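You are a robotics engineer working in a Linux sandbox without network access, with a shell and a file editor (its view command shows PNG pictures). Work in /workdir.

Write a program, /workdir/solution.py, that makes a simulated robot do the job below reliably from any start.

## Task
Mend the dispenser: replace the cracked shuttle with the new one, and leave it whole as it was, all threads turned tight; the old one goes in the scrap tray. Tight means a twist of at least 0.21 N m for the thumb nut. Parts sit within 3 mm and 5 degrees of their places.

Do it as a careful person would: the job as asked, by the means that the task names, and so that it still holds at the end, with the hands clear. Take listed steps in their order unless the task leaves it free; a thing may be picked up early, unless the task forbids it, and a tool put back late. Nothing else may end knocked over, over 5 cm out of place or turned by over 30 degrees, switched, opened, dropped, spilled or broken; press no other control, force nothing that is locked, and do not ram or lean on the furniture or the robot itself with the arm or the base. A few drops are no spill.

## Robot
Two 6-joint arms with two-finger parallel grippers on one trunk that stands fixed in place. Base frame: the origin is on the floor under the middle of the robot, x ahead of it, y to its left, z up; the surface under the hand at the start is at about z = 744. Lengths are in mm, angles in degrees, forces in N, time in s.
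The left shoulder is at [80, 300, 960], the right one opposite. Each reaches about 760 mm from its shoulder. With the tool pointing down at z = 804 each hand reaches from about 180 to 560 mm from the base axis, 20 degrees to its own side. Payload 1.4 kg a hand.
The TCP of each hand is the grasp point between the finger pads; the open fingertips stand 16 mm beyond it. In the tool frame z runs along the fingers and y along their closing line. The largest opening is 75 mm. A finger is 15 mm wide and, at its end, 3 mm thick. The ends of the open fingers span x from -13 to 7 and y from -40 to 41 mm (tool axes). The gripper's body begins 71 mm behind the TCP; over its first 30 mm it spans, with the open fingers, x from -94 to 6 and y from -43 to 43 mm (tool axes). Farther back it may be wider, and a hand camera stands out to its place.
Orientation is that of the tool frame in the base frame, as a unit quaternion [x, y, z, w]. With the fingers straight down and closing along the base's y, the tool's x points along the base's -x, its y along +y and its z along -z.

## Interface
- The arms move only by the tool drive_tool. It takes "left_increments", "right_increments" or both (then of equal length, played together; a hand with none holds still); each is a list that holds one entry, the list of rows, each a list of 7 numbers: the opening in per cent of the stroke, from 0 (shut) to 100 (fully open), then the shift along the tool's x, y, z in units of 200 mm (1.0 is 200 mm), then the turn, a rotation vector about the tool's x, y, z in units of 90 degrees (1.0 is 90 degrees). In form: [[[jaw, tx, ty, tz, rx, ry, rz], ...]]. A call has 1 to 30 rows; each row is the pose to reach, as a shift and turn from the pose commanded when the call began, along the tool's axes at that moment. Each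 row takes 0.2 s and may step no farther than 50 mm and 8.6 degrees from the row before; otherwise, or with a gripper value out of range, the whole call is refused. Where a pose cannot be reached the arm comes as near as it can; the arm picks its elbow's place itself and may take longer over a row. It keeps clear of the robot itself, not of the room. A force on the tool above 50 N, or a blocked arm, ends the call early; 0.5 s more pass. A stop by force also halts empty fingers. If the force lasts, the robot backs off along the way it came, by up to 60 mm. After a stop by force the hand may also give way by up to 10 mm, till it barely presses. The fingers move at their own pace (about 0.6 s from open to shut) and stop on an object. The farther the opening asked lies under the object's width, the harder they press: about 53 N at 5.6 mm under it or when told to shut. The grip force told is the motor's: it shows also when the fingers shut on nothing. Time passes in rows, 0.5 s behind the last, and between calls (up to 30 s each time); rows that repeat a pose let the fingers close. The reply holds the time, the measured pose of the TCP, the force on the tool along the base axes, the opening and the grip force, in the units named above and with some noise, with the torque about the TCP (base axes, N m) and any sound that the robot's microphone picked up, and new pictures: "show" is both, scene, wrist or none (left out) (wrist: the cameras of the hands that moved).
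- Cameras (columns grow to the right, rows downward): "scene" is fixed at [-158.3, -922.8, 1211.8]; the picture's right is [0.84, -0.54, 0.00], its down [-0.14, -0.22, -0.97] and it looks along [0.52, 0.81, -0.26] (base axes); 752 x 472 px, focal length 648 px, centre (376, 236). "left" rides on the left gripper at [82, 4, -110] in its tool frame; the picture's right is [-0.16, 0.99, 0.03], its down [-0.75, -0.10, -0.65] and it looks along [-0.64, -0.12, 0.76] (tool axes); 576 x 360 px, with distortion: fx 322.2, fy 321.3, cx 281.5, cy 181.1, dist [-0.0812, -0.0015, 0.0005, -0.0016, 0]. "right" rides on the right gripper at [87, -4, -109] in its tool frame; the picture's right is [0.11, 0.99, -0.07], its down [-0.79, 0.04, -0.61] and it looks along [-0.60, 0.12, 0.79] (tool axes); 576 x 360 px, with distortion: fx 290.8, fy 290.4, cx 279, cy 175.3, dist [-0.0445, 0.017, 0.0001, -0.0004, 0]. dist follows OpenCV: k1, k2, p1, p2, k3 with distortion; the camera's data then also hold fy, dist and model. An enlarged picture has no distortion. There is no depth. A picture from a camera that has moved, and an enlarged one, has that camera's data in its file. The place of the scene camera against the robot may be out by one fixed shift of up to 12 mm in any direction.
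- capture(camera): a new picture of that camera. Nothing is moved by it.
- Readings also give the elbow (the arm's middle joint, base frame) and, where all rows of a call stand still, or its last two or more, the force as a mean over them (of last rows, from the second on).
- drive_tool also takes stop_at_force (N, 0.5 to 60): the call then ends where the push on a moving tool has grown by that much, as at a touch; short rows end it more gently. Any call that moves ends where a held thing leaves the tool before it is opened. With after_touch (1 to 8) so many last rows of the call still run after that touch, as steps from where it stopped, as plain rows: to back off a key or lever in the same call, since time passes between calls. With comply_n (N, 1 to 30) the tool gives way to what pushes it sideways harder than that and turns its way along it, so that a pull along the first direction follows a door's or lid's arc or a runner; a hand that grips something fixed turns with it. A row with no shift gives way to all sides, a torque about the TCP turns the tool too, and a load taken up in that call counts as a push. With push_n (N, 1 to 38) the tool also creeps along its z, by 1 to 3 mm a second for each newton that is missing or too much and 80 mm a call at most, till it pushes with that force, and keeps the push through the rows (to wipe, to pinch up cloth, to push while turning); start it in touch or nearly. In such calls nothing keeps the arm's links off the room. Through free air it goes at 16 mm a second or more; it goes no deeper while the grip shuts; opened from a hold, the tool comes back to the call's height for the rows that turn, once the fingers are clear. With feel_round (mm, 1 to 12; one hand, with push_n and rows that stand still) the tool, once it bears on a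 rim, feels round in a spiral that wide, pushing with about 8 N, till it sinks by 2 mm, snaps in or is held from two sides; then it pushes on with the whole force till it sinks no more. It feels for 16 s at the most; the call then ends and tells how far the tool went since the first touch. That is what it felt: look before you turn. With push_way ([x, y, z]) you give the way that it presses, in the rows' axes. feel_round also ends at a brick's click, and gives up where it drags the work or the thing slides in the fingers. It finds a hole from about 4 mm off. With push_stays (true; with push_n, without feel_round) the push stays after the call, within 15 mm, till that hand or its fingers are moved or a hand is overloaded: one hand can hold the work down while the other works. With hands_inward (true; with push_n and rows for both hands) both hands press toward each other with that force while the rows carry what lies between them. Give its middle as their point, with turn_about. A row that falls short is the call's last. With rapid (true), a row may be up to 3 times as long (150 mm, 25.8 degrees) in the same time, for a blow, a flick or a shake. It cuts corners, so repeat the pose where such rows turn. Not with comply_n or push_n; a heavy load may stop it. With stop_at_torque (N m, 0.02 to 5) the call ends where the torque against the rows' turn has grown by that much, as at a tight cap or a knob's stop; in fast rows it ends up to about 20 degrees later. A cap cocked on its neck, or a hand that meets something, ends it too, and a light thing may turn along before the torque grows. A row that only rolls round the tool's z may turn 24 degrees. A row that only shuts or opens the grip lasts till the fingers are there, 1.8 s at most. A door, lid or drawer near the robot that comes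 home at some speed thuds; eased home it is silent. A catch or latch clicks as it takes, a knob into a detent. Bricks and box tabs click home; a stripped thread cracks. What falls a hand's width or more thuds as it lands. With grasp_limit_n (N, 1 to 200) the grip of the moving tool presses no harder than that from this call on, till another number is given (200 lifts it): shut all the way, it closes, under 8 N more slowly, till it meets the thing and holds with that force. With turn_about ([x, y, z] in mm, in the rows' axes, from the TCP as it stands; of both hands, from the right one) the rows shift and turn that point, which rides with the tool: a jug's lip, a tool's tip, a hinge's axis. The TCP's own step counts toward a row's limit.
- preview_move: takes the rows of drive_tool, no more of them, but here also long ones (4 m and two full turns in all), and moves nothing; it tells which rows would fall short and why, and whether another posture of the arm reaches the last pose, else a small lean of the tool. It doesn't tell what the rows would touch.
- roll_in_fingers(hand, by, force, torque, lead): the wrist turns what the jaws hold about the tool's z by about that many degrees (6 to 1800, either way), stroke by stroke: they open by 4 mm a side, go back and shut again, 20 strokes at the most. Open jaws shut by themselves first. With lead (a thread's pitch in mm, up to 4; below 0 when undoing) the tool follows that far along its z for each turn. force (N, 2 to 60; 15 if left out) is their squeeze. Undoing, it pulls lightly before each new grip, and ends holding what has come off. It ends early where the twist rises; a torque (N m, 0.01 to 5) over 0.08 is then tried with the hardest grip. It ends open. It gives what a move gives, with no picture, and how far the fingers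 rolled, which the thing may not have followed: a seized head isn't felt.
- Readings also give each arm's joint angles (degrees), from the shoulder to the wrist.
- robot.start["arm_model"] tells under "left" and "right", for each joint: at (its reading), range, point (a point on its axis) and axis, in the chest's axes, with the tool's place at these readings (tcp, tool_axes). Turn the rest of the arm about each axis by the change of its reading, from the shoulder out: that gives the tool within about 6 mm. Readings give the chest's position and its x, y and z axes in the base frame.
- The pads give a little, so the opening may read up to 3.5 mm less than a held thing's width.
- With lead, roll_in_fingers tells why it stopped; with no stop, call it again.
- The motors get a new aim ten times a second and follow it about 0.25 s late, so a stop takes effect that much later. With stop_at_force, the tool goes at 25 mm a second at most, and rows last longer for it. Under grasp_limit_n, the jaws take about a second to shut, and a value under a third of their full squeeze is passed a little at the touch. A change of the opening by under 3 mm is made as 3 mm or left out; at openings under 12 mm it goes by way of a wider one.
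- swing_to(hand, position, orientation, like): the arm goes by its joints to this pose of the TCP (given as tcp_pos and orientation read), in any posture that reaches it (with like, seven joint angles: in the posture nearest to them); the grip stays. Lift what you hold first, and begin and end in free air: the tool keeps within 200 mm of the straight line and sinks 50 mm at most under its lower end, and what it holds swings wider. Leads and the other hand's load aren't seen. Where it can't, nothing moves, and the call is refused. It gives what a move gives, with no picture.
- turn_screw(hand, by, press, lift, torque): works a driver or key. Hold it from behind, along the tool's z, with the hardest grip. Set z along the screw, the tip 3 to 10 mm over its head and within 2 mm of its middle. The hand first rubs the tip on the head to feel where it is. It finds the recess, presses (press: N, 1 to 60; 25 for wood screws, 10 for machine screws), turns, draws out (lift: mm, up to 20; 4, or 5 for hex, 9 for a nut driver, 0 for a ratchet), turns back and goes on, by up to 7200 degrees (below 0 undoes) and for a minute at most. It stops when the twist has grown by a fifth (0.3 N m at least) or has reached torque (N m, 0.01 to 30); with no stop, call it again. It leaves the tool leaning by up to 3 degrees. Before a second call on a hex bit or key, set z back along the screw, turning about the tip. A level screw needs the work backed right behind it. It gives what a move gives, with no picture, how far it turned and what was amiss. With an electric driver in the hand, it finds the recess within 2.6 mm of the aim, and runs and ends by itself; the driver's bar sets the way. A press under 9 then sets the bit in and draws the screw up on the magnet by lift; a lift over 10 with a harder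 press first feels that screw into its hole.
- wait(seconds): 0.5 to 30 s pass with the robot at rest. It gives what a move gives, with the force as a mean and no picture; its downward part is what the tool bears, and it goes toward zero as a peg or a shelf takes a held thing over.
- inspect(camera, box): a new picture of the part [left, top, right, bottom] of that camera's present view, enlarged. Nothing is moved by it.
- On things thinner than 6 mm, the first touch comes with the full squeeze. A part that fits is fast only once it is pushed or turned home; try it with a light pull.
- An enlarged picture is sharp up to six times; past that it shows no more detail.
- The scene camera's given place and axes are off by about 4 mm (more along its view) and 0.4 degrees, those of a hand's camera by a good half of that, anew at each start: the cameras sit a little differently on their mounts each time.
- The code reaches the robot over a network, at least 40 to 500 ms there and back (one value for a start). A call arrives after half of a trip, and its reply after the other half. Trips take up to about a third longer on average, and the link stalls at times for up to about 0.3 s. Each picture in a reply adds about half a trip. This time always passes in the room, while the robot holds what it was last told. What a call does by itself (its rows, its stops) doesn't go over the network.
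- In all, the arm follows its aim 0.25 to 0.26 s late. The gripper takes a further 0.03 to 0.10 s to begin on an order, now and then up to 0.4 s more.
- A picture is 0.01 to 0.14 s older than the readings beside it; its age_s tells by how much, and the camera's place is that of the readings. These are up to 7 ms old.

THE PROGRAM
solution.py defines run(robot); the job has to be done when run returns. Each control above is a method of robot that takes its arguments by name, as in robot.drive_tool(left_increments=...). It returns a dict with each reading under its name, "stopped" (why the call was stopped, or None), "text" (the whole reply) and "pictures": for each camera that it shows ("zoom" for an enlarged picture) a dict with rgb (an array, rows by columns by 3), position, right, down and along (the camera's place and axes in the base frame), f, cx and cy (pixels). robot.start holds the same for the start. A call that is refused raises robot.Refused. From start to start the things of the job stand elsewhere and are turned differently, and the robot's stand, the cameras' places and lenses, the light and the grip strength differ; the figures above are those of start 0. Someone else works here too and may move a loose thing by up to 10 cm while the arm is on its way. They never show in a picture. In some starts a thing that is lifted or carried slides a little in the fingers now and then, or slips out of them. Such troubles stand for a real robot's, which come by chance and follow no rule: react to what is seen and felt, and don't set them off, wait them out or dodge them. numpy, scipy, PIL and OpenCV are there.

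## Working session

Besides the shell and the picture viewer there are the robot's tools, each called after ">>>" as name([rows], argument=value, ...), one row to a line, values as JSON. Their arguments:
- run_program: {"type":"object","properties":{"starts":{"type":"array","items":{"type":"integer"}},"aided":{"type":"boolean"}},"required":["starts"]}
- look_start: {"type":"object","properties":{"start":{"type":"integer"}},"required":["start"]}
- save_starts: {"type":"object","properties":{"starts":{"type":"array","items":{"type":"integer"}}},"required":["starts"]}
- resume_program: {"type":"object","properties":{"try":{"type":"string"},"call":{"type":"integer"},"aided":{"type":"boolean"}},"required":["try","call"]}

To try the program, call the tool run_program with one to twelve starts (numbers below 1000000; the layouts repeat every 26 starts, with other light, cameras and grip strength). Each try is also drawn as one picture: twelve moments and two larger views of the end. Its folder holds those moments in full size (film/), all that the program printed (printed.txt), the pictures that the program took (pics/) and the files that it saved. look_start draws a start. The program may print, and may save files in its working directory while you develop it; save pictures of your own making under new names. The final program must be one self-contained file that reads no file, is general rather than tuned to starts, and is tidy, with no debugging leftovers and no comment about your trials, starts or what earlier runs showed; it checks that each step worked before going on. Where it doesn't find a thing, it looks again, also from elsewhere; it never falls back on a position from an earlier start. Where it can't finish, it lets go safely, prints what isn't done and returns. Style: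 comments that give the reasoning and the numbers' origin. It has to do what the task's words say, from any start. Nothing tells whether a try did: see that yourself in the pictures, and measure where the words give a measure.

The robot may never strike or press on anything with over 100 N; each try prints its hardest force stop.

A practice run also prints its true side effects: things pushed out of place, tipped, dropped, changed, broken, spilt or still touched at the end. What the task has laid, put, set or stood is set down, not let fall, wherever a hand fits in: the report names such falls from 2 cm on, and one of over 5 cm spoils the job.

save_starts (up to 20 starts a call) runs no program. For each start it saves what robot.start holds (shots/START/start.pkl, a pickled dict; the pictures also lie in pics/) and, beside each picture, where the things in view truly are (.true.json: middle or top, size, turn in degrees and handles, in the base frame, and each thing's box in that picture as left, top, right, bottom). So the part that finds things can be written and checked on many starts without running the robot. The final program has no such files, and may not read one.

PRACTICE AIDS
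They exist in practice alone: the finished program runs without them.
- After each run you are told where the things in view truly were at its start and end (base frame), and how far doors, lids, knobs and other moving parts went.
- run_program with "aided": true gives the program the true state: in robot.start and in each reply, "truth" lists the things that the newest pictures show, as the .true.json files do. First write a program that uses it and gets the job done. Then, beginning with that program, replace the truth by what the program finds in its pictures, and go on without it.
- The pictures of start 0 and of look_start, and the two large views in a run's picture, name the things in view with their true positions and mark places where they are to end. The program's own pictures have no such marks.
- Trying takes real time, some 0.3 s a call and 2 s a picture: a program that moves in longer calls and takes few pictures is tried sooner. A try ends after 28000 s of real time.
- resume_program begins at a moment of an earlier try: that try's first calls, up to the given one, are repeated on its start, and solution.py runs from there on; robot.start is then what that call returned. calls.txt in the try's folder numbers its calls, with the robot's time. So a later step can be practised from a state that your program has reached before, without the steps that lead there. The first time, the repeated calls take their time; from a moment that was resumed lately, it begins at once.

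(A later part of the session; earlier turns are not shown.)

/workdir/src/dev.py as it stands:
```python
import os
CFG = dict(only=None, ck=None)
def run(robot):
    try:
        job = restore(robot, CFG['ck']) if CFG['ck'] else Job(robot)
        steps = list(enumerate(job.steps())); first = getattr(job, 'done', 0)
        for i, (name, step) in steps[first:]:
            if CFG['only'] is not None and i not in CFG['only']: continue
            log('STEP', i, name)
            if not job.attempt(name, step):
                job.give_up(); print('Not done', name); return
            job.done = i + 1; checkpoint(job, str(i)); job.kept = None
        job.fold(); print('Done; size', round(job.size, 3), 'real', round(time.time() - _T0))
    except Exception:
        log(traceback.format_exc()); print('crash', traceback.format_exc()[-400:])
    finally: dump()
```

```bash
cd /workdir && ls && wc -l lib/*.py src/dev.py && cat lib/a_geometry.py lib/b_shapes.py
```

```text
lib
old
pics
runs
shots
solution.py
src
start0
summ.py
tools
   154 lib/a_geometry.py
   159 lib/b_shapes.py
   199 lib/c_vision.py
   254 lib/d_arm.py
    48 lib/debug.py
    98 lib/e_room.py
   114 lib/f_find.py
   285 lib/g_scene.py
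   164 lib/h_handling.py
   226 lib/i_nuts.py
   349 lib/j_job.py
    16 src/dev.py
  2066 total
import contextlib
import functools
import itertools
import math

import cv2
import numpy as np
from scipy.optimize import least_squares
from scipy.spatial.distance import cdist
from scipy.spatial.transform import Rotation


class Trouble(Exception):
    """A step did not work; the text says what was seen or felt."""


# ---------------------------------------------------------------------------
# Poses (4 x 4 matrices, mm and degrees)
# ---------------------------------------------------------------------------

def rot(vector):
    return Rotation.from_rotvec(np.radians(vector)).as_matrix()


def rotvec(R):
    return np.degrees(Rotation.from_matrix(R[:3, :3]).as_rotvec())


def about(axis, angle):
    """Rotation about x (0), y (1) or z (2)."""
    c, s = math.cos(math.radians(angle)), math.sin(math.radians(angle))
    i, j = (axis + 1) % 3, (axis + 2) % 3
    R = np.eye(3)
    R[i, i], R[i, j], R[j, i], R[j, j] = c, -s, s, c
    return R


def pose(R, p=(0, 0, 0)):
    T = np.eye(4)
    T[:3, :3], T[:3, 3] = R, p
    return T


def shift(x=0., y=0., z=0.):
    return pose(np.eye(3), (x, y, z))


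def upright(p, yaw):
    return pose(about(2, yaw), p)


def inv(T):
    return pose(T[:3, :3].T, -T[:3, :3].T @ T[:3, 3])


def apply(T, points):
    return np.asarray(points, float) @ T[:3, :3].T + T[:3, 3]


def nudged(T, step, pivot=None):
    """T shifted by step[:3] and turned by step[3:] about a pivot (its own origin if none)."""
    pivot = T[:3, 3] if pivot is None else pivot
    R = rot(step[3:])
    return pose(R @ T[:3, :3], R @ (T[:3, 3] - pivot) + pivot + step[:3])


def offset(T, goal):
    """The step that nudged() needs to bring T to the goal."""
    return np.r_[goal[:3, 3] - T[:3, 3], rotvec(goal[:3, :3] @ T[:3, :3].T)]


def norm(v):
    return float(np.linalg.norm(v))


def wrap(angle):
    return (angle + 180) % 360 - 180


def bearing(v):
    return math.degrees(math.atan2(v[1], v[0]))


def lean(T):
    """Angle of the z axis from upright."""
    return math.degrees(math.acos(np.clip(T[2, 2], -1, 1)))


def hand_axes(heading, tilt):
    """Tool axes with a level closing line, the fingers tilted from straight down toward the heading."""
    return about(2, heading) @ about(1, 180 - tilt)


# ---------------------------------------------------------------------------
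# Kinematics
# ---------------------------------------------------------------------------

class Linkage:
    """Closed-form kinematics of an arm, with the lengths and ranges of robot.start["arm_model"].

    The six angles are: azimuth, three pitches (each 0 when straight on), wrist yaw, roll.
    """

    def __init__(self, start, side):
        model = start["arm_model"][side]
        point, axis = np.array(model["point"]), np.array(model["axis"])
        wrist = point[5] + axis[5] * ((point[6] - point[5]) @ axis[5])
        self.root = np.r_[point[0, :2], point[1, 2] + start["chest position"][2]]
        self.crank = norm((point[1] - point[0])[:2])
        self.lengths = [norm(point[3] - point[1]), norm(point[4] - point[3]), norm(wrist - point[4])]
        self.hand = np.array(model["tool_axes"]) @ (model["tcp"] - wrist) * [1, 0, 1]
        # The forearm is cranked, so the elbow's and the wrist's readings differ from the plain bends.
        upper, fore = point[3] - point[1], point[4] - point[3]
        cranked = model["at"][3] - math.degrees(math.acos(upper @ fore / norm(upper) / norm(fore)))
        span = np.array(model["range"])
        turn = np.abs(span[0]).min()
        self.limits = np.array([[-turn, turn], span[1], [0, span[3, 1] - cranked],
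                                span[4] + cranked, span[5] - 90, span[6]])

    def frames(self, q):
        """Poses of shoulder, elbow, wrist pitch joint, wrist point and tool."""
        R = about(2, q[0])
        p = self.root + self.crank * R[:, 0]
        chain = []
        for angle, length in zip(q[1:4], self.lengths):
            R = R @ about(1, angle)
            chain.append(pose(R, p))
            p = p + length * R[:, 2]
        chain.append(pose(R, p))
        R = R @ about(0, q[4]) @ about(2, q[5])
        return chain + [pose(R, p + R @ self.hand)]

    def tool(self, q):
        return self.frames(q)[-1]

    def angles(self, T):
        """Joint angles for a tool pose. Beyond reach the elbow's comes out below zero."""
        upper, fore, link = self.lengths
        w = T[:3, 3] - T[:3, :3] @ self.hand - self.root
        azimuth = bearing(w)
        R = about(2, -azimuth) @ T[:3, :3]
        pitch = math.atan2(R[0, 2], R[2, 2]) % (2 * math.pi)
        out = math.hypot(w[0], w[1]) - self.crank - link * math.sin(pitch)
        up = w[2] - link * math.cos(pitch)
        c = (out ** 2 + up ** 2 - upper ** 2 - fore ** 2) / (2 * upper * fore)
        elbow = math.acos(max(c, -1)) if c < 1 else -math.sqrt(2 * (c - 1))
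        shoulder = math.atan2(out, up) - math.atan2(fore * math.sin(elbow), upper + fore * math.cos(elbow))
        return np.r_[azimuth, np.degrees([shoulder, elbow, pitch - shoulder - elbow,
                                          math.asin(np.clip(-R[1, 2], -1, 1)), math.atan2(R[1, 0], R[1, 1])])]

    def slack(self, q):
        """Degrees left to the nearest end. A nearly straight elbow counts as near an end."""
        room = np.minimum(q - self.limits[:, 0], self.limits[:, 1] - q)
        return min(room.min(), (q[2] - 12) / 2)
# ---------------------------------------------------------------------------
# Shapes
# ---------------------------------------------------------------------------

def disc(radius, x=0., y=0.):
    a = np.linspace(0, 2 * np.pi, 32, endpoint=False)
    return np.c_[x + radius * np.cos(a), y + radius * np.sin(a)]


def rect(x0, x1, y0, y1, corner=0.):
    middles = [(x1 - corner, y1 - corner), (x0 + corner, y1 - corner),
               (x0 + corner, y0 + corner), (x1 - corner, y0 + corner)]
    if not corner:
        return np.array(middles, float)
    arcs = [np.radians(90 * k + np.linspace(0, 90, 4)) for k in range(4)]
    return np.vstack([m + corner * np.c_[np.cos(a), np.sin(a)] for m, a in zip(middles, arcs)])


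class Prism:
    """An upright convex prism. A hole shows only its mouth and hides nothing."""

    def __init__(self, outline, low, high, hole=False, seam=True):
        self.low, self.high, self.hole, self.seam = low, high, hole, seam
        ahead = np.roll(outline, -1, 0)
        side = ahead - outline
        self.normal = np.c_[side[:, 1], -side[:, 0]] / np.linalg.norm(side, axis=1)[:, None]
        self.reach = (self.normal * outline).sum(1)
        self.sharp = (self.normal * np.roll(self.normal, 1, 0)).sum(1) < 0.6
        one = np.ones(len(outline))
        self.planes = np.vstack([np.c_[self.normal, 0 * one], [0, 0, -1], [0, 0, 1]])
        self.levels = np.r_[self.reach, -low, high]
        # Edges in the order: lower rim, upper rim, uprights.
        self.starts = np.vstack([np.c_[outline, low * one], np.c_[outline, high * one], np.c_[outline, low * one]])
        self.ends = np.vstack([np.c_[ahead, low * one], np.c_[ahead, high * one], np.c_[outline, high * one]])
        self.middle = self.starts[:2 * len(one)].mean(0)
        self.radius = np.linalg.norm(self.starts - self.middle, axis=1).max()

    def shown(self, eye):
        """Which edges are creases or outlines as seen from the eye."""
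        front = (self.normal @ eye[:2] > self.reach) & (not self.hole)
        return np.r_[(front & self.seam) | (eye[2] < self.low), front | (eye[2] > self.high),
                     (front != np.roll(front, 1)) | (front & self.sharp)]

    def hides(self, eye, rays, grow):
        """Which of the lines from the eye to eye + ray pass through the prism."""
        to = self.middle - eye
        near = to @ to - (rays @ to) ** 2 / (rays * rays).sum(1) < (self.radius + 2 * abs(grow)) ** 2
        if near.any():
            rate = rays[near] @ self.planes.T
            t = (self.levels + grow - self.planes @ eye) / np.where(rate == 0, 1e-9, rate)
            enter, leave = np.where(rate < 0, t, 0).max(1), np.where(rate >= 0, t, 1).min(1)
            near[near] = np.maximum(enter, 0) < np.minimum(leave, 1)
        return near


class Body:
    """A rigid thing made of prisms, at some multiple of their size."""

    def __init__(self, prisms, size=1.):
        self.prisms, self.size = prisms, size
        self.starts = np.vstack([p.starts for p in prisms]) * size
        self.spans = np.vstack([p.ends for p in prisms]) * size - self.starts

    def edges(self, eye, step):
        """Points and directions along the edges that face the eye, a visual angle `step` apart."""
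        on = np.concatenate([p.shown(eye / self.size) for p in self.prisms])
        starts, spans = self.starts[on], self.spans[on]
        to = starts + spans / 2 - eye
        angle = np.linalg.norm(np.cross(spans, to), axis=1) / (to * to).sum(1)
        total = np.r_[0, np.cumsum(angle)]
        at = np.arange(step / 2, total[-1], step)
        i = np.searchsorted(total, at, "right") - 1
        return (starts[i] + ((at - total[i]) / angle[i])[:, None] * spans[i],
                spans[i] / np.linalg.norm(spans[i], axis=1)[:, None])

    def hides(self, eye, points, grow):
        eye, hidden = eye / self.size, np.zeros(len(points), bool)
        rays = points / self.size - eye
        for prism in self.prisms:
            if not prism.hole:
                hidden |= prism.hides(eye, rays, grow)
        return hidden

    def blocks(self):
        """The corners of each solid prism."""
        return [p.starts[:2 * len(p.reach)] * self.size for p in self.prisms if not p.hole]

    def dots(self):
        """Points on the edges, about 12 mm apart."""
        points = np.vstack([self.starts + t * self.spans for t in np.linspace(0, 1, 9)])
        return points[np.unique(np.round(points / 12), axis=0, return_index=True)[1]]


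class Parts:
    """The dispenser's parts. The figures are the product's proportions, measured in enlarged pictures
    and stated for a plate length of 126 mm; `size` is this specimen's multiple of that.

    Dispenser frame: origin on the table under the hopper, x along the plates, y away from the bead cup.
    A nut's origin is the middle of its underside, a shuttle's the point of its underside that
    belongs under the hopper.
    """

    def __init__(self, size):
        self.size = size
        rods = [Prism(disc(2.9, x), 66.5, 163.6) for x in (-50, 50)]
        plate = rect(-63, 63, -26, 26, 5.4)
        self.base = Body([Prism(rect(-66.7, 66.7, -86.8, 75.6), 3.5, 9.8),
                          Prism(rect(-29.7, 29.7, -78.4, -26), 9.8, 21.7),
                          Prism(rect(-27.4, 27.4, -76, -27), 9.8, 21.7, hole=True),
                          Prism(rect(-62.8, 62.8, -25.9, 72), 9.8, 49.6),
                          Prism(rect(-62.8, -16.9, -25.9, 72), 49.6, 66.5, seam=False),
                          Prism(rect(16.9, 62.8, -25.9, 72), 49.6, 66.5, seam=False)] + rods, size)
        self.hopper = Body([Prism(plate, 66.6, 74.6), Prism(disc(24.5), 74.6, 144.9)], size)
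        self.top = Body([Prism(plate, 144.9, 152.6), Prism(disc(8.8), 152.6, 170.1)], size)
        self.nut = Body([Prism(disc(8), 0, 4), Prism(disc(12.5), 4, 15),
                         Prism(disc(3.6), 0, 15, hole=True)], size)
        self.shuttle = Body([Prism(rect(-16, 16, -46, 66), 0, 15.8),
                             Prism(rect(-15.6, 15.6, -59.5, -46.2), 0.3, 29.4),
                             Prism(rect(-15.9, 15.9, 58.2, 66), 15.8, 27.5, seam=False),
                             Prism(disc(6), 0, 15.8, hole=True)], size)


# Landmarks in the same frames and at the same size.
ROD_X, ROD_TOP, NUT_SEAT, GUIDE_SEAT = 50., 164., 152.6, 66.6
CHANNEL_FLOOR, MOUTH = 50., -26.
NOSE, STOP_HEIGHT = 66., 27.5
NUT_WIDTH, SHUTTLE_WIDTH, PLATE_WIDTH = 25., 32., 52.
TRAY_RIM, TRAY_FLOOR = 30., 4.


def tray_body(half_width, half_length, height):
    """Four walls, 3 mm thick."""
    w, n = half_width, half_length
    walls = [rect(x - 1.5, x + 1.5, -n, n) for x in (-w, w)] + [rect(-w, w, y - 1.5, y + 1.5) for y in (-n, n)]
    return Body([Prism(wall, 0, height) for wall in walls] + [Prism(rect(-w, w, -n, n), 0, 1.)])


class Thing:
    """A body, and where it is believed to be: on a carrier (a thing or a hand), on the table, or unknown."""

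    def __init__(self, name, carrier=None, local=None, colour=None):
        self.name, self.carrier, self.local, self.colour = name, carrier, local, colour
        self.body, self.width, self.last_seen = None, None, None

    def known(self):
        return self.local is not None and (not isinstance(self.carrier, Thing) or self.carrier.known())

    def where(self):
        return self.local if self.carrier is None else self.carrier.where() @ self.local

    def put(self, T, carrier=None):
        self.carrier, self.local = carrier, T if carrier is None else inv(carrier.where()) @ T

    def lose(self):
        self.last_seen, self.carrier, self.local = self.where(), None, None

    def placed(self):
        return self.body, self.where()
```

```bash
cd /workdir && cat lib/c_vision.py lib/d_arm.py
```

```text
# ---------------------------------------------------------------------------
# Pictures, and fitting shapes to their edges
# ---------------------------------------------------------------------------

class View:
    """A picture with its lens. `camera` is its pose, `clear` marks the pixels that no hand covers."""

    def __init__(self, picture):
        self.rgb = np.asarray(picture["rgb"], np.uint8)
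        u, _, vt = np.linalg.svd(np.array([picture["right"], picture["down"], picture["along"]], float).T)
        self.camera = pose(u @ vt, picture["position"])
        self.focal = np.array([picture["f"], picture.get("fy", picture["f"])], float)
        self.centre = np.array([picture["cx"], picture["cy"]], float) - 0.5  # to pixel indices
        self.lens = np.array(picture.get("dist", np.zeros(5)), float)
        self.height, self.width = self.rgb.shape[:2]
        self.clear = np.ones((self.height, self.width), np.uint8)
        # The square root lets edges in shadow count about as much as lit ones.
        self.tone = 16 * np.sqrt(cv2.GaussianBlur(self.rgb.astype(np.float32), (0, 0), 0.6) + 10)

    def project(self, points):
        p = apply(inv(self.camera), points)
        x, y = (p[..., k] / np.maximum(p[..., 2], 1.) for k in (0, 1))
        k1, k2, p1, p2, k3 = self.lens
        r = np.minimum(x * x + y * y, 2.)  # the lens formula folds back outside the picture
        g = 1 + r * (k1 + r * (k2 + r * k3))
        xy = np.clip(x * y, -1, 1)
        return np.stack([x * g + 2 * p1 * xy + p2 * (r + 2 * np.minimum(x * x, 2)),
                         y * g + 2 * p2 * xy + p1 * (r + 2 * np.minimum(y * y, 2))], -1) * self.focal + self.centre

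    def rays(self, pixels):
        K = np.array([[self.focal[0], 0, self.centre[0]], [0, self.focal[1], self.centre[1]], [0, 0, 1]])
        xy = cv2.undistortPoints(np.array(pixels, float).reshape(-1, 1, 2), K, self.lens).reshape(-1, 2)
        rays = np.c_[xy, np.ones(len(xy))] @ self.camera[:3, :3].T
        return rays / np.linalg.norm(rays, axis=1)[:, None]

    def on_level(self, pixels, z):
        """Where the pixels' rays meet a level plane (very far off if they don't)."""
        rays, eye = self.rays(pixels), self.camera[:3, 3]
        return eye + rays * ((z - eye[2]) / np.minimum(rays[:, 2], -1e-3))[:, None]

    def paint(self, mask, corners, value):
        """Fill the outline of a convex block into a mask."""
        corners = corners[apply(inv(self.camera), corners)[:, 2] > 5]
        if len(corners) > 2:
            cv2.fillConvexPoly(mask, cv2.convexHull(np.round(self.project(corners)).astype(np.int32)), value)

    def sees(self, pixels):
        inside = (pixels > 3).all(-1) & (pixels < [self.width - 4, self.height - 4]).all(-1)
        at = np.round(pixels[inside]).astype(int)
        inside[inside] = self.clear[at[:, 1], at[:, 0]] > 0
        return inside

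    def across(self, points, directions):
        """Pixels of edge points, and the unit normals of the edges there."""
        pixels = self.project(points)
        along = self.project(points + 0.2 * directions) - pixels
        along /= np.maximum(np.linalg.norm(along, axis=1), 1e-9)[:, None]
        return pixels, np.c_[-along[:, 1], along[:, 0]]

    def profiles(self, pixels, normals, reach):
        """The colours across edge points, every half pixel, averaged a little along the edges."""
        steps = np.arange(-reach - 1, reach + 1.01, 0.5)
        line = pixels[:, None] + steps[:, None] * normals[:, None]
        along = (normals[:, ::-1] * [1, -1])[:, None]
        return steps, sum(cv2.remap(self.tone, (line + a * along).astype(np.float32), None, cv2.INTER_CUBIC,
                                    borderMode=cv2.BORDER_REPLICATE) for a in (-1.5, 0, 1.5)) / 3

    def edges_near(self, pixels, normals, reach):
        """Distance and strength of the four strongest edges within reach of each point."""
        steps, colours = self.profiles(pixels, normals, reach)
        change = colours[:, 2:] - colours[:, :-2]
        grey = change.mean(2, keepdims=True)
        return peaks(steps[1:-1], np.sqrt(grey[..., 0] ** 2 + 1.5 * ((change - grey) ** 2).sum(2)), 4)

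    def edges(self):
        return edge_field(self.tone) * self.clear[..., None]

    def cover(self, bodies, margin):
        """The pixels that placed bodies, [(body, pose)], cover, and a margin around them."""
        mask = np.zeros_like(self.clear)
        for body, T in bodies:
            for block in body.blocks():
                self.paint(mask, apply(T, block), 1)
        return cv2.dilate(mask, np.ones((2 * margin + 1,) * 2)) > 0

    def coloured(self, colour):
        hue, spread, strength = colour
        smooth = cv2.GaussianBlur(self.rgb.astype(np.float32) / 255, (0, 0), 1.)
        h, s, v = cv2.split(cv2.cvtColor(smooth, cv2.COLOR_RGB2HSV))
        return (np.abs(wrap(h - hue)) < spread) & (s > strength) & (v > 0.13) & (self.clear > 0)


def edge_field(tone):
    """For each pixel, (cos, sin) of twice the gradient's angle, fading to 0 where there is no edge."""
    smooth = cv2.GaussianBlur(tone, (0, 0), 1.)
    gx, gy = cv2.Sobel(smooth, -1, 1, 0) / 8, cv2.Sobel(smooth, -1, 0, 1) / 8
    xx, xy, yy = (gx * gx).sum(2), (gx * gy).sum(2), (gy * gy).sum(2)
    # Dividing by the strongest gradient nearby keeps the ridges narrow.
    scale = 1 / (cv2.dilate(xx + yy, np.ones((5, 5))) + 12)
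    return cv2.GaussianBlur(np.dstack([(xx - yy) * scale, 2 * xy * scale]), (0, 0), 1.3)


def peaks(steps, strength, count):
    """The highest peaks in each row, placed between the samples by a parabola. Under 2 is grain."""
    a, b, c = strength[:, :-2], strength[:, 1:-1], strength[:, 2:]
    height = np.where((b > a) & (b >= c) & (b > 2), b, 0)
    place = steps[1:-1] + np.clip(0.25 * (a - c) / np.minimum(a - 2 * b + c, -1e-6), -0.5, 0.5)
    best = np.argsort(-height, 1)[:, :count]
    return np.take_along_axis(place, best, 1), np.take_along_axis(height, best, 1)


def doubled(normals):
    return np.c_[normals[:, 0] ** 2 - normals[:, 1] ** 2, 2 * normals[:, 0] * normals[:, 1]]


def outline(view, bodies, others=(), gap=3.):
    """Points, pixels and normals of the edges of placed bodies, [(body, pose)], that a view should show."""
    eye = view.camera[:3, 3]
    found = [(T, *body.edges(apply(inv(T), eye), gap / view.focal[0])) for body, T in bodies]
    points = np.vstack([apply(T, p) for T, p, _ in found])
    pixels, normals = view.across(points, np.vstack([d @ T[:3, :3].T for T, _, d in found]))
    keep = view.sees(pixels)
    # A body is shrunk a hair so as not to hide its own edges.
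    for group, grow in ((bodies, -0.15), (others, -0.15)):
        for body, T in group:
            keep[keep] = ~body.hides(apply(inv(T), eye), apply(inv(T), points[keep]), grow)
    return points[keep], pixels[keep], normals[keep]


def slide(view, bodies, others, reach):
    """Slide an outline over the picture; returns the shift in space at which it matches best, and how well."""
    points, pixels, normals = outline(view, bodies, others, 4.)
    if len(pixels) < 10:
        return np.eye(4), 0.
    field = np.pad(view.edges, ((reach, reach), (reach, reach), (0, 0)))
    side = 2 * reach + 1
    match = sum(field[v:v + side, u:u + side] @ d
                for (u, v), d in zip(np.round(pixels).astype(int), doubled(normals).astype(np.float32)))
    row, column = np.unravel_index(match.argmax(), match.shape)
    depth = np.median(apply(inv(view.camera), points)[:, 2])
    way = view.camera[:3, :2] @ (np.array([column - reach, row - reach]) / view.focal) * depth
    return shift(*way), match.max() / (len(pixels) + 20)


def fit(views, bodies, T, doubt, others=(), pivot=None, reaches=(8, 5, 3, 2, 1.5)):
    """Move the frame T, which carries bodies [(body, pose in T)], until their edges lie on the pictures'.

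    doubt: how far T may be off (three shifts, and three turns about the pivot, in its own axes).
    Returns the new T and the share of edge points that found an edge within a pixel.
    """
    pivot = T[:3, 3] if pivot is None else pivot
    start, moved, share = T, np.zeros(6), 0.
    axes = np.kron(np.eye(2), T[:3, :3])
    stiffness = axes / np.square(doubt) @ axes.T
    for reach in reaches:
        rates, places, heights = [], [], []
        for view in views:
            points, pixels, normals = outline(view, [(b, T @ P) for b, P in bodies], others)
            if len(points):
                rate = np.stack([((view.project(points + 0.1 * e) - pixels) * normals).sum(1)
                                 for e in np.eye(3)], 1) * 10
                rates.append(np.c_[rate, np.radians(np.cross(points - pivot - moved[:3], rate))])
                place, height = view.edges_near(pixels, normals, reach)
                places.append(place)
                heights.append(np.minimum(height, 15))
        if sum(map(len, rates)) < 12:
            return T, 0.
        J, place, height = np.vstack(rates), np.vstack(places), np.vstack(heights)
        step = np.zeros(6)
        # Each point is drawn to all edges near it, less and less widely, so that stray edges lose their pull.
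        for width in np.maximum(0.5 * reach * 0.85 ** np.arange(6), 0.5):
            miss = place - (J @ step)[:, None]
            pull = height * np.exp(-0.5 * (miss / width) ** 2)
            total = pull.sum(1) + 1e-9
            # Neighbouring points err alike, so about six of them count as one measurement.
            weight = total / (total + 3) / (6 * width ** 2)
            step += np.linalg.solve(J.T @ (J * weight[:, None]) + stiffness,
                                    J.T @ (weight * (pull * miss).sum(1) / total) - stiffness @ (moved + step))
        moved += step
        T = nudged(start, moved, pivot)
        share = float(((np.abs(place - (J @ step)[:, None]) < 1) & (height > 3)).any(1).mean())
    return T, share


def search(views, bodies, T, doubt, others=(), pivot=None, reach=30, scale=1.):
    """fit() from several first guesses, since parallel edges can trap a single one.

    reach: how many pixels the outline may be off in the first view; scale: its enlargement.
    """
    def attempt(guess):
        return fit(views, bodies, guess, doubt, others, pivot, np.array([7, 4, 2.5]) * scale)

    moved = slide(views[0], [(b, T @ P) for b, P in bodies], others, reach)[0] @ T
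    best = max(attempt(T), attempt(moved), key=lambda found: found[1])
    # The distance is what a picture tells least well.
    away = 0.02 * (apply(best[0], bodies[0][0].starts.mean(0)) - views[0].camera[:3, 3])
    best = max([best] + [attempt(shift(*sign * away) @ best[0]) for sign in (-1, 1)], key=lambda found: found[1])
    return fit(views, bodies, best[0], doubt, others, pivot, (4 * scale, 2.5 * scale, 2, 1.5))
# ---------------------------------------------------------------------------
# An arm with its hand and camera
# ---------------------------------------------------------------------------

STROKE = 75.
# A finger's outline as its own camera sees it (tool axes, y counted from the pad): up the outer
# edge, over the tip and down the pad's far edge.
FINGER = np.array([[6, 19.85, -42], [5.95, 7.45, -12.4], [5.85, 2.6, 15], [5, 0.15, 15.15],
                   [-5, 0, 14.8], [-17.15, 0, 1.3], [-34.6, 1.2, -17.9], [-53, 2.2, -39.9]])
# The same finger as convex blocks, each between two cross-sections (z, far x, thickness).
FINGER_SECTIONS = [(15.5, -5, 2.7), (-12.4, -30, 7.5), (-40, -54, 20), (-54, -97, 25), (-72, -97, 27)]
# A finger as balls (x, y from the pad, z, radius); likewise the gripper's body, its motor and the camera's stalk.
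FINGER_BALLS = np.array([(x, r, z, r) for z, r, xs in [
    (14, 1.5, (4.5, -3.5)), (8, 2, (4, -9)), (1, 2.5, (3.5, -5, -14.5)), (-12, 3.7, (2, -12, -26)),
    (-26, 6.5, (-1, -18, -35)), (-42, 10, (-4, -25, -46)), (-60, 12, (-6, -30, -52, -72))] for x in xs]
    + [(-91, 18, -58, 7)])
BODY_BALLS = np.array([(x, y, -86, 16) for x in (-9, -44, -79) for y in (-40, -13, 13, 40)]
                      + [(-44, 0, -125, 30), (-44, 0, -160, 32)] + [(x, 0, -128, 12) for x in (10, 35, 60)], float)
# The corner of the fingertip that is lowest when the hand is tilted.
TIP = np.array([6., 0., 15.5])
# Degrees that a joint yields for each N mm, from its lag against the torque reading (80 and 10 N m/rad).
SOFTNESS = np.degrees(1 / np.array([80e3, 80e3, 80e3, 10e3, 10e3, 10e3]))
# Friction holds a joint up to half a degree off its command. A tremor of twice that frees it.
TREMOR = np.array([0.9, 1., -1.4, 1., 1., 1.])
UP = np.array([0., 0., 1.])


def hand_at(point, heading, tilt):
    """The tool pose that has the fingertip's lowest corner at a point."""
    R = hand_axes(heading, tilt)
    return pose(R, np.asarray(point, float) - R @ TIP)


class Arm:
    """Moves a hand to true poses: the readings are corrected by joint offsets and by the last look."""

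    def __init__(self, link, side):
        self.link, self.side = link, side
        self.linkage = Linkage(link.start, side)
        self.offsets = np.zeros(6)    # true joint angles less read ones
        self.residue = np.zeros(6)    # what the last look showed beyond that
        self.trim = np.zeros(6)       # what is added to the joints' command against sag
        self.commanded = self.reading()
        self.opening = STROKE
        self.way_out = None           # the shift that brings the hand out from among things
        self.given_mount = inv(self.reading()) @ View(link.start["pictures"][side]).camera
        self.mount = self.given_mount

    def reading(self):
        state = self.link.state
        return pose(Rotation.from_quat(state[self.side + "_orientation"]).as_matrix(), state[self.side + "_tcp_pos"])

    def width(self):
        return self.link.state[self.side + "_gripper_width"]

    def angles(self):
        return self.linkage.angles(self.reading())

    def pose_at(self, q):
        return nudged(self.linkage.tool(q + self.offsets), self.residue)

    def angles_for(self, T):
        return self.linkage.angles(nudged(T, -self.residue)) - self.offsets

    def where(self):
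        """The true pose of the tool."""
        return self.pose_at(self.angles())

    def correct(self, true_pose):
        self.residue = offset(self.linkage.tool(self.angles() + self.offsets), true_pose)

    def slack(self, T):
        return self.linkage.slack(self.angles_for(T))

    def hand_blocks(self):
        """Convex blocks, in tool axes, that cover the fingers and the gripper's body."""
        half = self.width() / 2
        blocks = [np.array([[x, side * (half + y), z] for z, far, thick in pair for x in (6, far) for y in (0, thick)])
                  for side in (-1, 1) for pair in zip(FINGER_SECTIONS, FINGER_SECTIONS[1:])]
        wide = max(half + 27, 45)
        return blocks + [np.array(list(itertools.product((8, -94), (-wide, wide), (-68, -100))))]

    def balls(self, q, opening):
        """Middles and radii of balls that cover the arm in a posture, the fingers' first."""
        shoulder, elbow, wrist, hub, tool = self.linkage.frames(q + self.offsets)
        finger = FINGER_BALLS + [0, opening / 2, 0, 0]
        hand = np.vstack([finger, finger * [1, -1, 1, 1], BODY_BALLS, np.r_[apply(self.mount, [0, 0, -12]), 18]])
        steps = np.linspace(0.2, 1, 6)[:, None]
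        links = np.vstack([a[:3, 3] + steps * (b - a)[:3, 3] for a, b in ((shoulder, elbow), (elbow, wrist))]
                          + [apply(hub, [[0, 0, 0], [-62, 0, 0]])])
        return np.vstack([apply(tool, hand[:, :3]), links]) + self.residue[:3], np.r_[hand[:, 3], [34] * len(links)]

    def play(self, postures, openings=None, **options):
        """Run through postures, one a row. Returns whether a stop that was asked for ended them."""
        openings = [self.opening] * len(postures) if openings is None else openings
        for first in range(0, len(postures), 30):
            poses = [self.linkage.tool(q) for q in postures[first:first + 30]]
            steps = [inv(self.commanded) @ T for T in poses]
            rows = [np.r_[100 * opening / STROKE, step[:3, 3] / 200, rotvec(step) / 90].tolist()
                    for step, opening in zip(steps, openings[first:])]
            reply = self.link.call("drive_tool", **{self.side + "_increments": [rows]}, **(options or {"rapid": True}))
            self.commanded, self.opening = poses[-1], openings[first + len(rows) - 1]
            if reply["stopped"] or "short by" in reply["text"]:
                self.relax()
                if options:
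                    return True
                raise Trouble(f"the {self.side} arm stopped: {reply['stopped'] or 'it fell short'}")
        return False

    def relax(self):
        """Command the pose that is read. The arm stops pressing, and its command is known exactly again."""
        self.commanded = self.reading()
        with contextlib.suppress(Trouble):
            self.link.call("swing_to", hand=self.side, position=self.commanded[:3, 3].tolist(),
                           orientation=Rotation.from_matrix(self.commanded[:3, :3]).as_quat().tolist(),
                           like=list(self.link.state[self.side + "_joint angles"]))

    def levers(self, T, point):
        """How far a point that rides with the tool at T moves for a radian of each joint."""
        q, local = self.angles_for(T), apply(inv(T), point)
        return np.array([apply(self.pose_at(q + 0.01 * e), local) - point for e in np.eye(6)]) / math.radians(0.01)

    def pressing(self, T, force=None, point=None):
        """The command under which the soft joints come to rest at T while the tool presses with a force.

        Merely commanding a pose beyond would press sideways too, since the wrist yields much more one way.
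        """
        q = self.angles_for(T)
        if self.linkage.slack(q) < -3:
            raise Trouble(f"the {self.side} arm can't reach {T[:3, 3].round()}")
        if force is None:
            return q + self.trim
        return q + self.trim + SOFTNESS * (self.levers(T, T[:3, 3] if point is None else point) @ force)

    def line(self, q, step):
        """Postures along the tool's straight line from the present command, one for each row."""
        way = offset(self.commanded, self.linkage.tool(q))
        count = max(1, math.ceil(max(norm(way[:3]) / step, norm(way[3:]) / 10)))
        return [self.linkage.angles(nudged(self.commanded, way * k / count)) for k in range(1, count + 1)]

    def move(self, goal, step=15.):
        self.play(self.line(self.pressing(goal), step))

    def glide(self, goal, step=8., force=None, point=None, tremor=0.9):
        """Move with a tremor that fades at the end. Returns the shift that is still missing."""
        postures = self.line(self.pressing(goal, force, point), step)
        sizes = tremor * np.r_[np.ones(len(postures)), 0.85, 0.7, 0.55, 0.4, 0]
        postures += postures[-1:] * 5
        self.play([q + TREMOR * size * (-1) ** (len(sizes) - k) for k, (q, size) in enumerate(zip(postures, sizes))])
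        log('  glide miss', offset(self.where(), goal))  #DBG
        return (goal - self.where())[:3, 3]

    def settle(self, goal, tolerance=1.5):
        """Glide to a pose in free air, and trim the command until the readings show it reached."""
        for _ in range(4):
            if norm(self.glide(goal, 10.)) < tolerance:
                return
            self.trim = np.clip(self.trim + 0.8 * (self.angles_for(goal) - self.angles()), -1.5, 1.5)
        if norm((goal - self.where())[:3, 3]) > 3 * tolerance:
            raise Trouble(f"the {self.side} hand does not get to its aim")

    def grip(self, opening):
        self.opening = opening
        self.play([self.linkage.angles(self.commanded)])

    def release(self, opening):
        """Stop pressing first, or the hand would jump as the fingers open."""
        self.play([self.angles()] * 2, [self.opening, opening])

    def leave(self):
        if self.way_out is not None:
            way, self.way_out = self.way_out, None
            self.move(shift(*way) @ self.where())

    def holds(self, width):
        """Whether the fingers are shut on something this wide. The pads give by up to 3.5 mm."""
        return self.opening == 0 and width - 6 < self.width() < width + 2.5

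    def twist(self, point):
        """Torque on the tool about the upright through a point (N m, anticlockwise from above)."""
        force, torque = (self.link.state[self.side + key] for key in ("_ft_force", "_ft_torque"))
        return torque[2] + np.cross(self.where()[:3, 3] - point, force)[2] / 1000

    def picture(self, around=None, span=None):
        """A picture of the hand's camera; enlarged to a height of `span` mm around a point if given."""
        camera = self.where() @ self.mount
        if around is None:
            view = View(self.link.call("capture", camera=self.side)["pictures"][self.side])
        else:
            whole = View(self.link.start["pictures"][self.side])
            whole.camera = camera
            size = np.array([whole.width, whole.height])
            part = np.clip(span * whole.focal[1] / norm(around - camera[:3, 3]) / whole.height, 1 / 6, 0.95)
            corner = np.clip(whole.project(around) - size * part / 2, 0, size * (1 - part))
            box = [int(v) for v in np.r_[corner, corner + size * part]]
            view = View(self.link.call("inspect", camera=self.side, box=box)["pictures"]["zoom"])
        view.camera = camera
        for block in self.hand_blocks():
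            view.paint(view.clear, apply(self.where(), block), 0)
        view.clear = cv2.erode(view.clear, np.ones((5, 5)))
        return view

    def learn_mount(self, shots):
        """Find where the camera truly sits on the hand, from the outline of the black fingers.

        shots: [(view, opening)]. The camera's given place is good to about 2 mm, its axes to 0.2 degrees.
        """
        counts = (18, 12, 3, 4, 8, 10, 10)
        edge = np.repeat(np.arange(7), counts)
        spans = np.diff(FINGER, axis=0)[edge]
        points = FINGER[edge] + np.concatenate([(np.arange(n) + 0.5) / n for n in counts])[:, None] * spans
        spans /= np.linalg.norm(spans, axis=1)[:, None]
        mirror, error, share = np.array([1, -1, 1]), np.zeros(3), 0.
        for reach in (16, 12, 9, 6, 4, 3, 2, 2):
            rates, misses = [], []
            for view, opening in shots:
                placed, view.camera = view.camera, shift(*error) @ self.given_mount
                both = points + [0, opening / 2, 0]
                both = np.vstack([both, both * mirror])
                pixels, normals = view.across(both, np.vstack([spans, -spans * mirror]))
                steps, colours = view.profiles(pixels, normals, reach)
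                grey = (colours.mean(2) / 16) ** 2
                # The finger's edge is the steepest rise out of the dark, going outward.
                rise = grey[:, 2:] - grey[:, :-2]
                place, height = peaks(steps[1:-1], rise * (cv2.erode(grey, np.ones((1, 9)))[:, 1:-1] < 85), 1)
                found = (height[:, 0] > 6) & (pixels > 3).all(1) & (pixels < [view.width - 4, view.height - 4]).all(1)
                rates.append(np.stack([((view.project(both - 0.1 * e) - pixels) * normals).sum(1)
                                       for e in np.eye(3)], 1)[found] * 10)
                misses.append(place[found, 0])
                view.camera = placed
            J, miss = np.vstack(rates), np.concatenate(misses)
            weight = 3 / reach ** 2 / (1 + (miss / (0.3 * reach)) ** 2) ** 2
            error += np.linalg.solve(J.T @ (J * weight[:, None]) + np.eye(3) / 4, J.T @ (weight * miss) - error / 4)
            share = (np.abs(miss) < 0.7).sum() / (2 * len(points) * len(shots))
        log('mount', self.side, error, share)  #DBG
        self.mount = shift(*error) @ self.given_mount
        return share > 0.5


class Link:
    """The robot's controls, with the newest readings kept at hand."""

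    def __init__(self, robot):
        self.robot, self.start, self.state = robot, robot.start, robot.start

    def call(self, control, **arguments):
        try:
            reply = getattr(self.robot, control)(**arguments)
        except self.robot.Refused as refusal:
            raise Trouble(f"{control} was refused: {refusal}") from refusal
        record(control, arguments, reply)  #DBG
        if "left_tcp_pos" in reply:
            self.state = reply
        return reply
```

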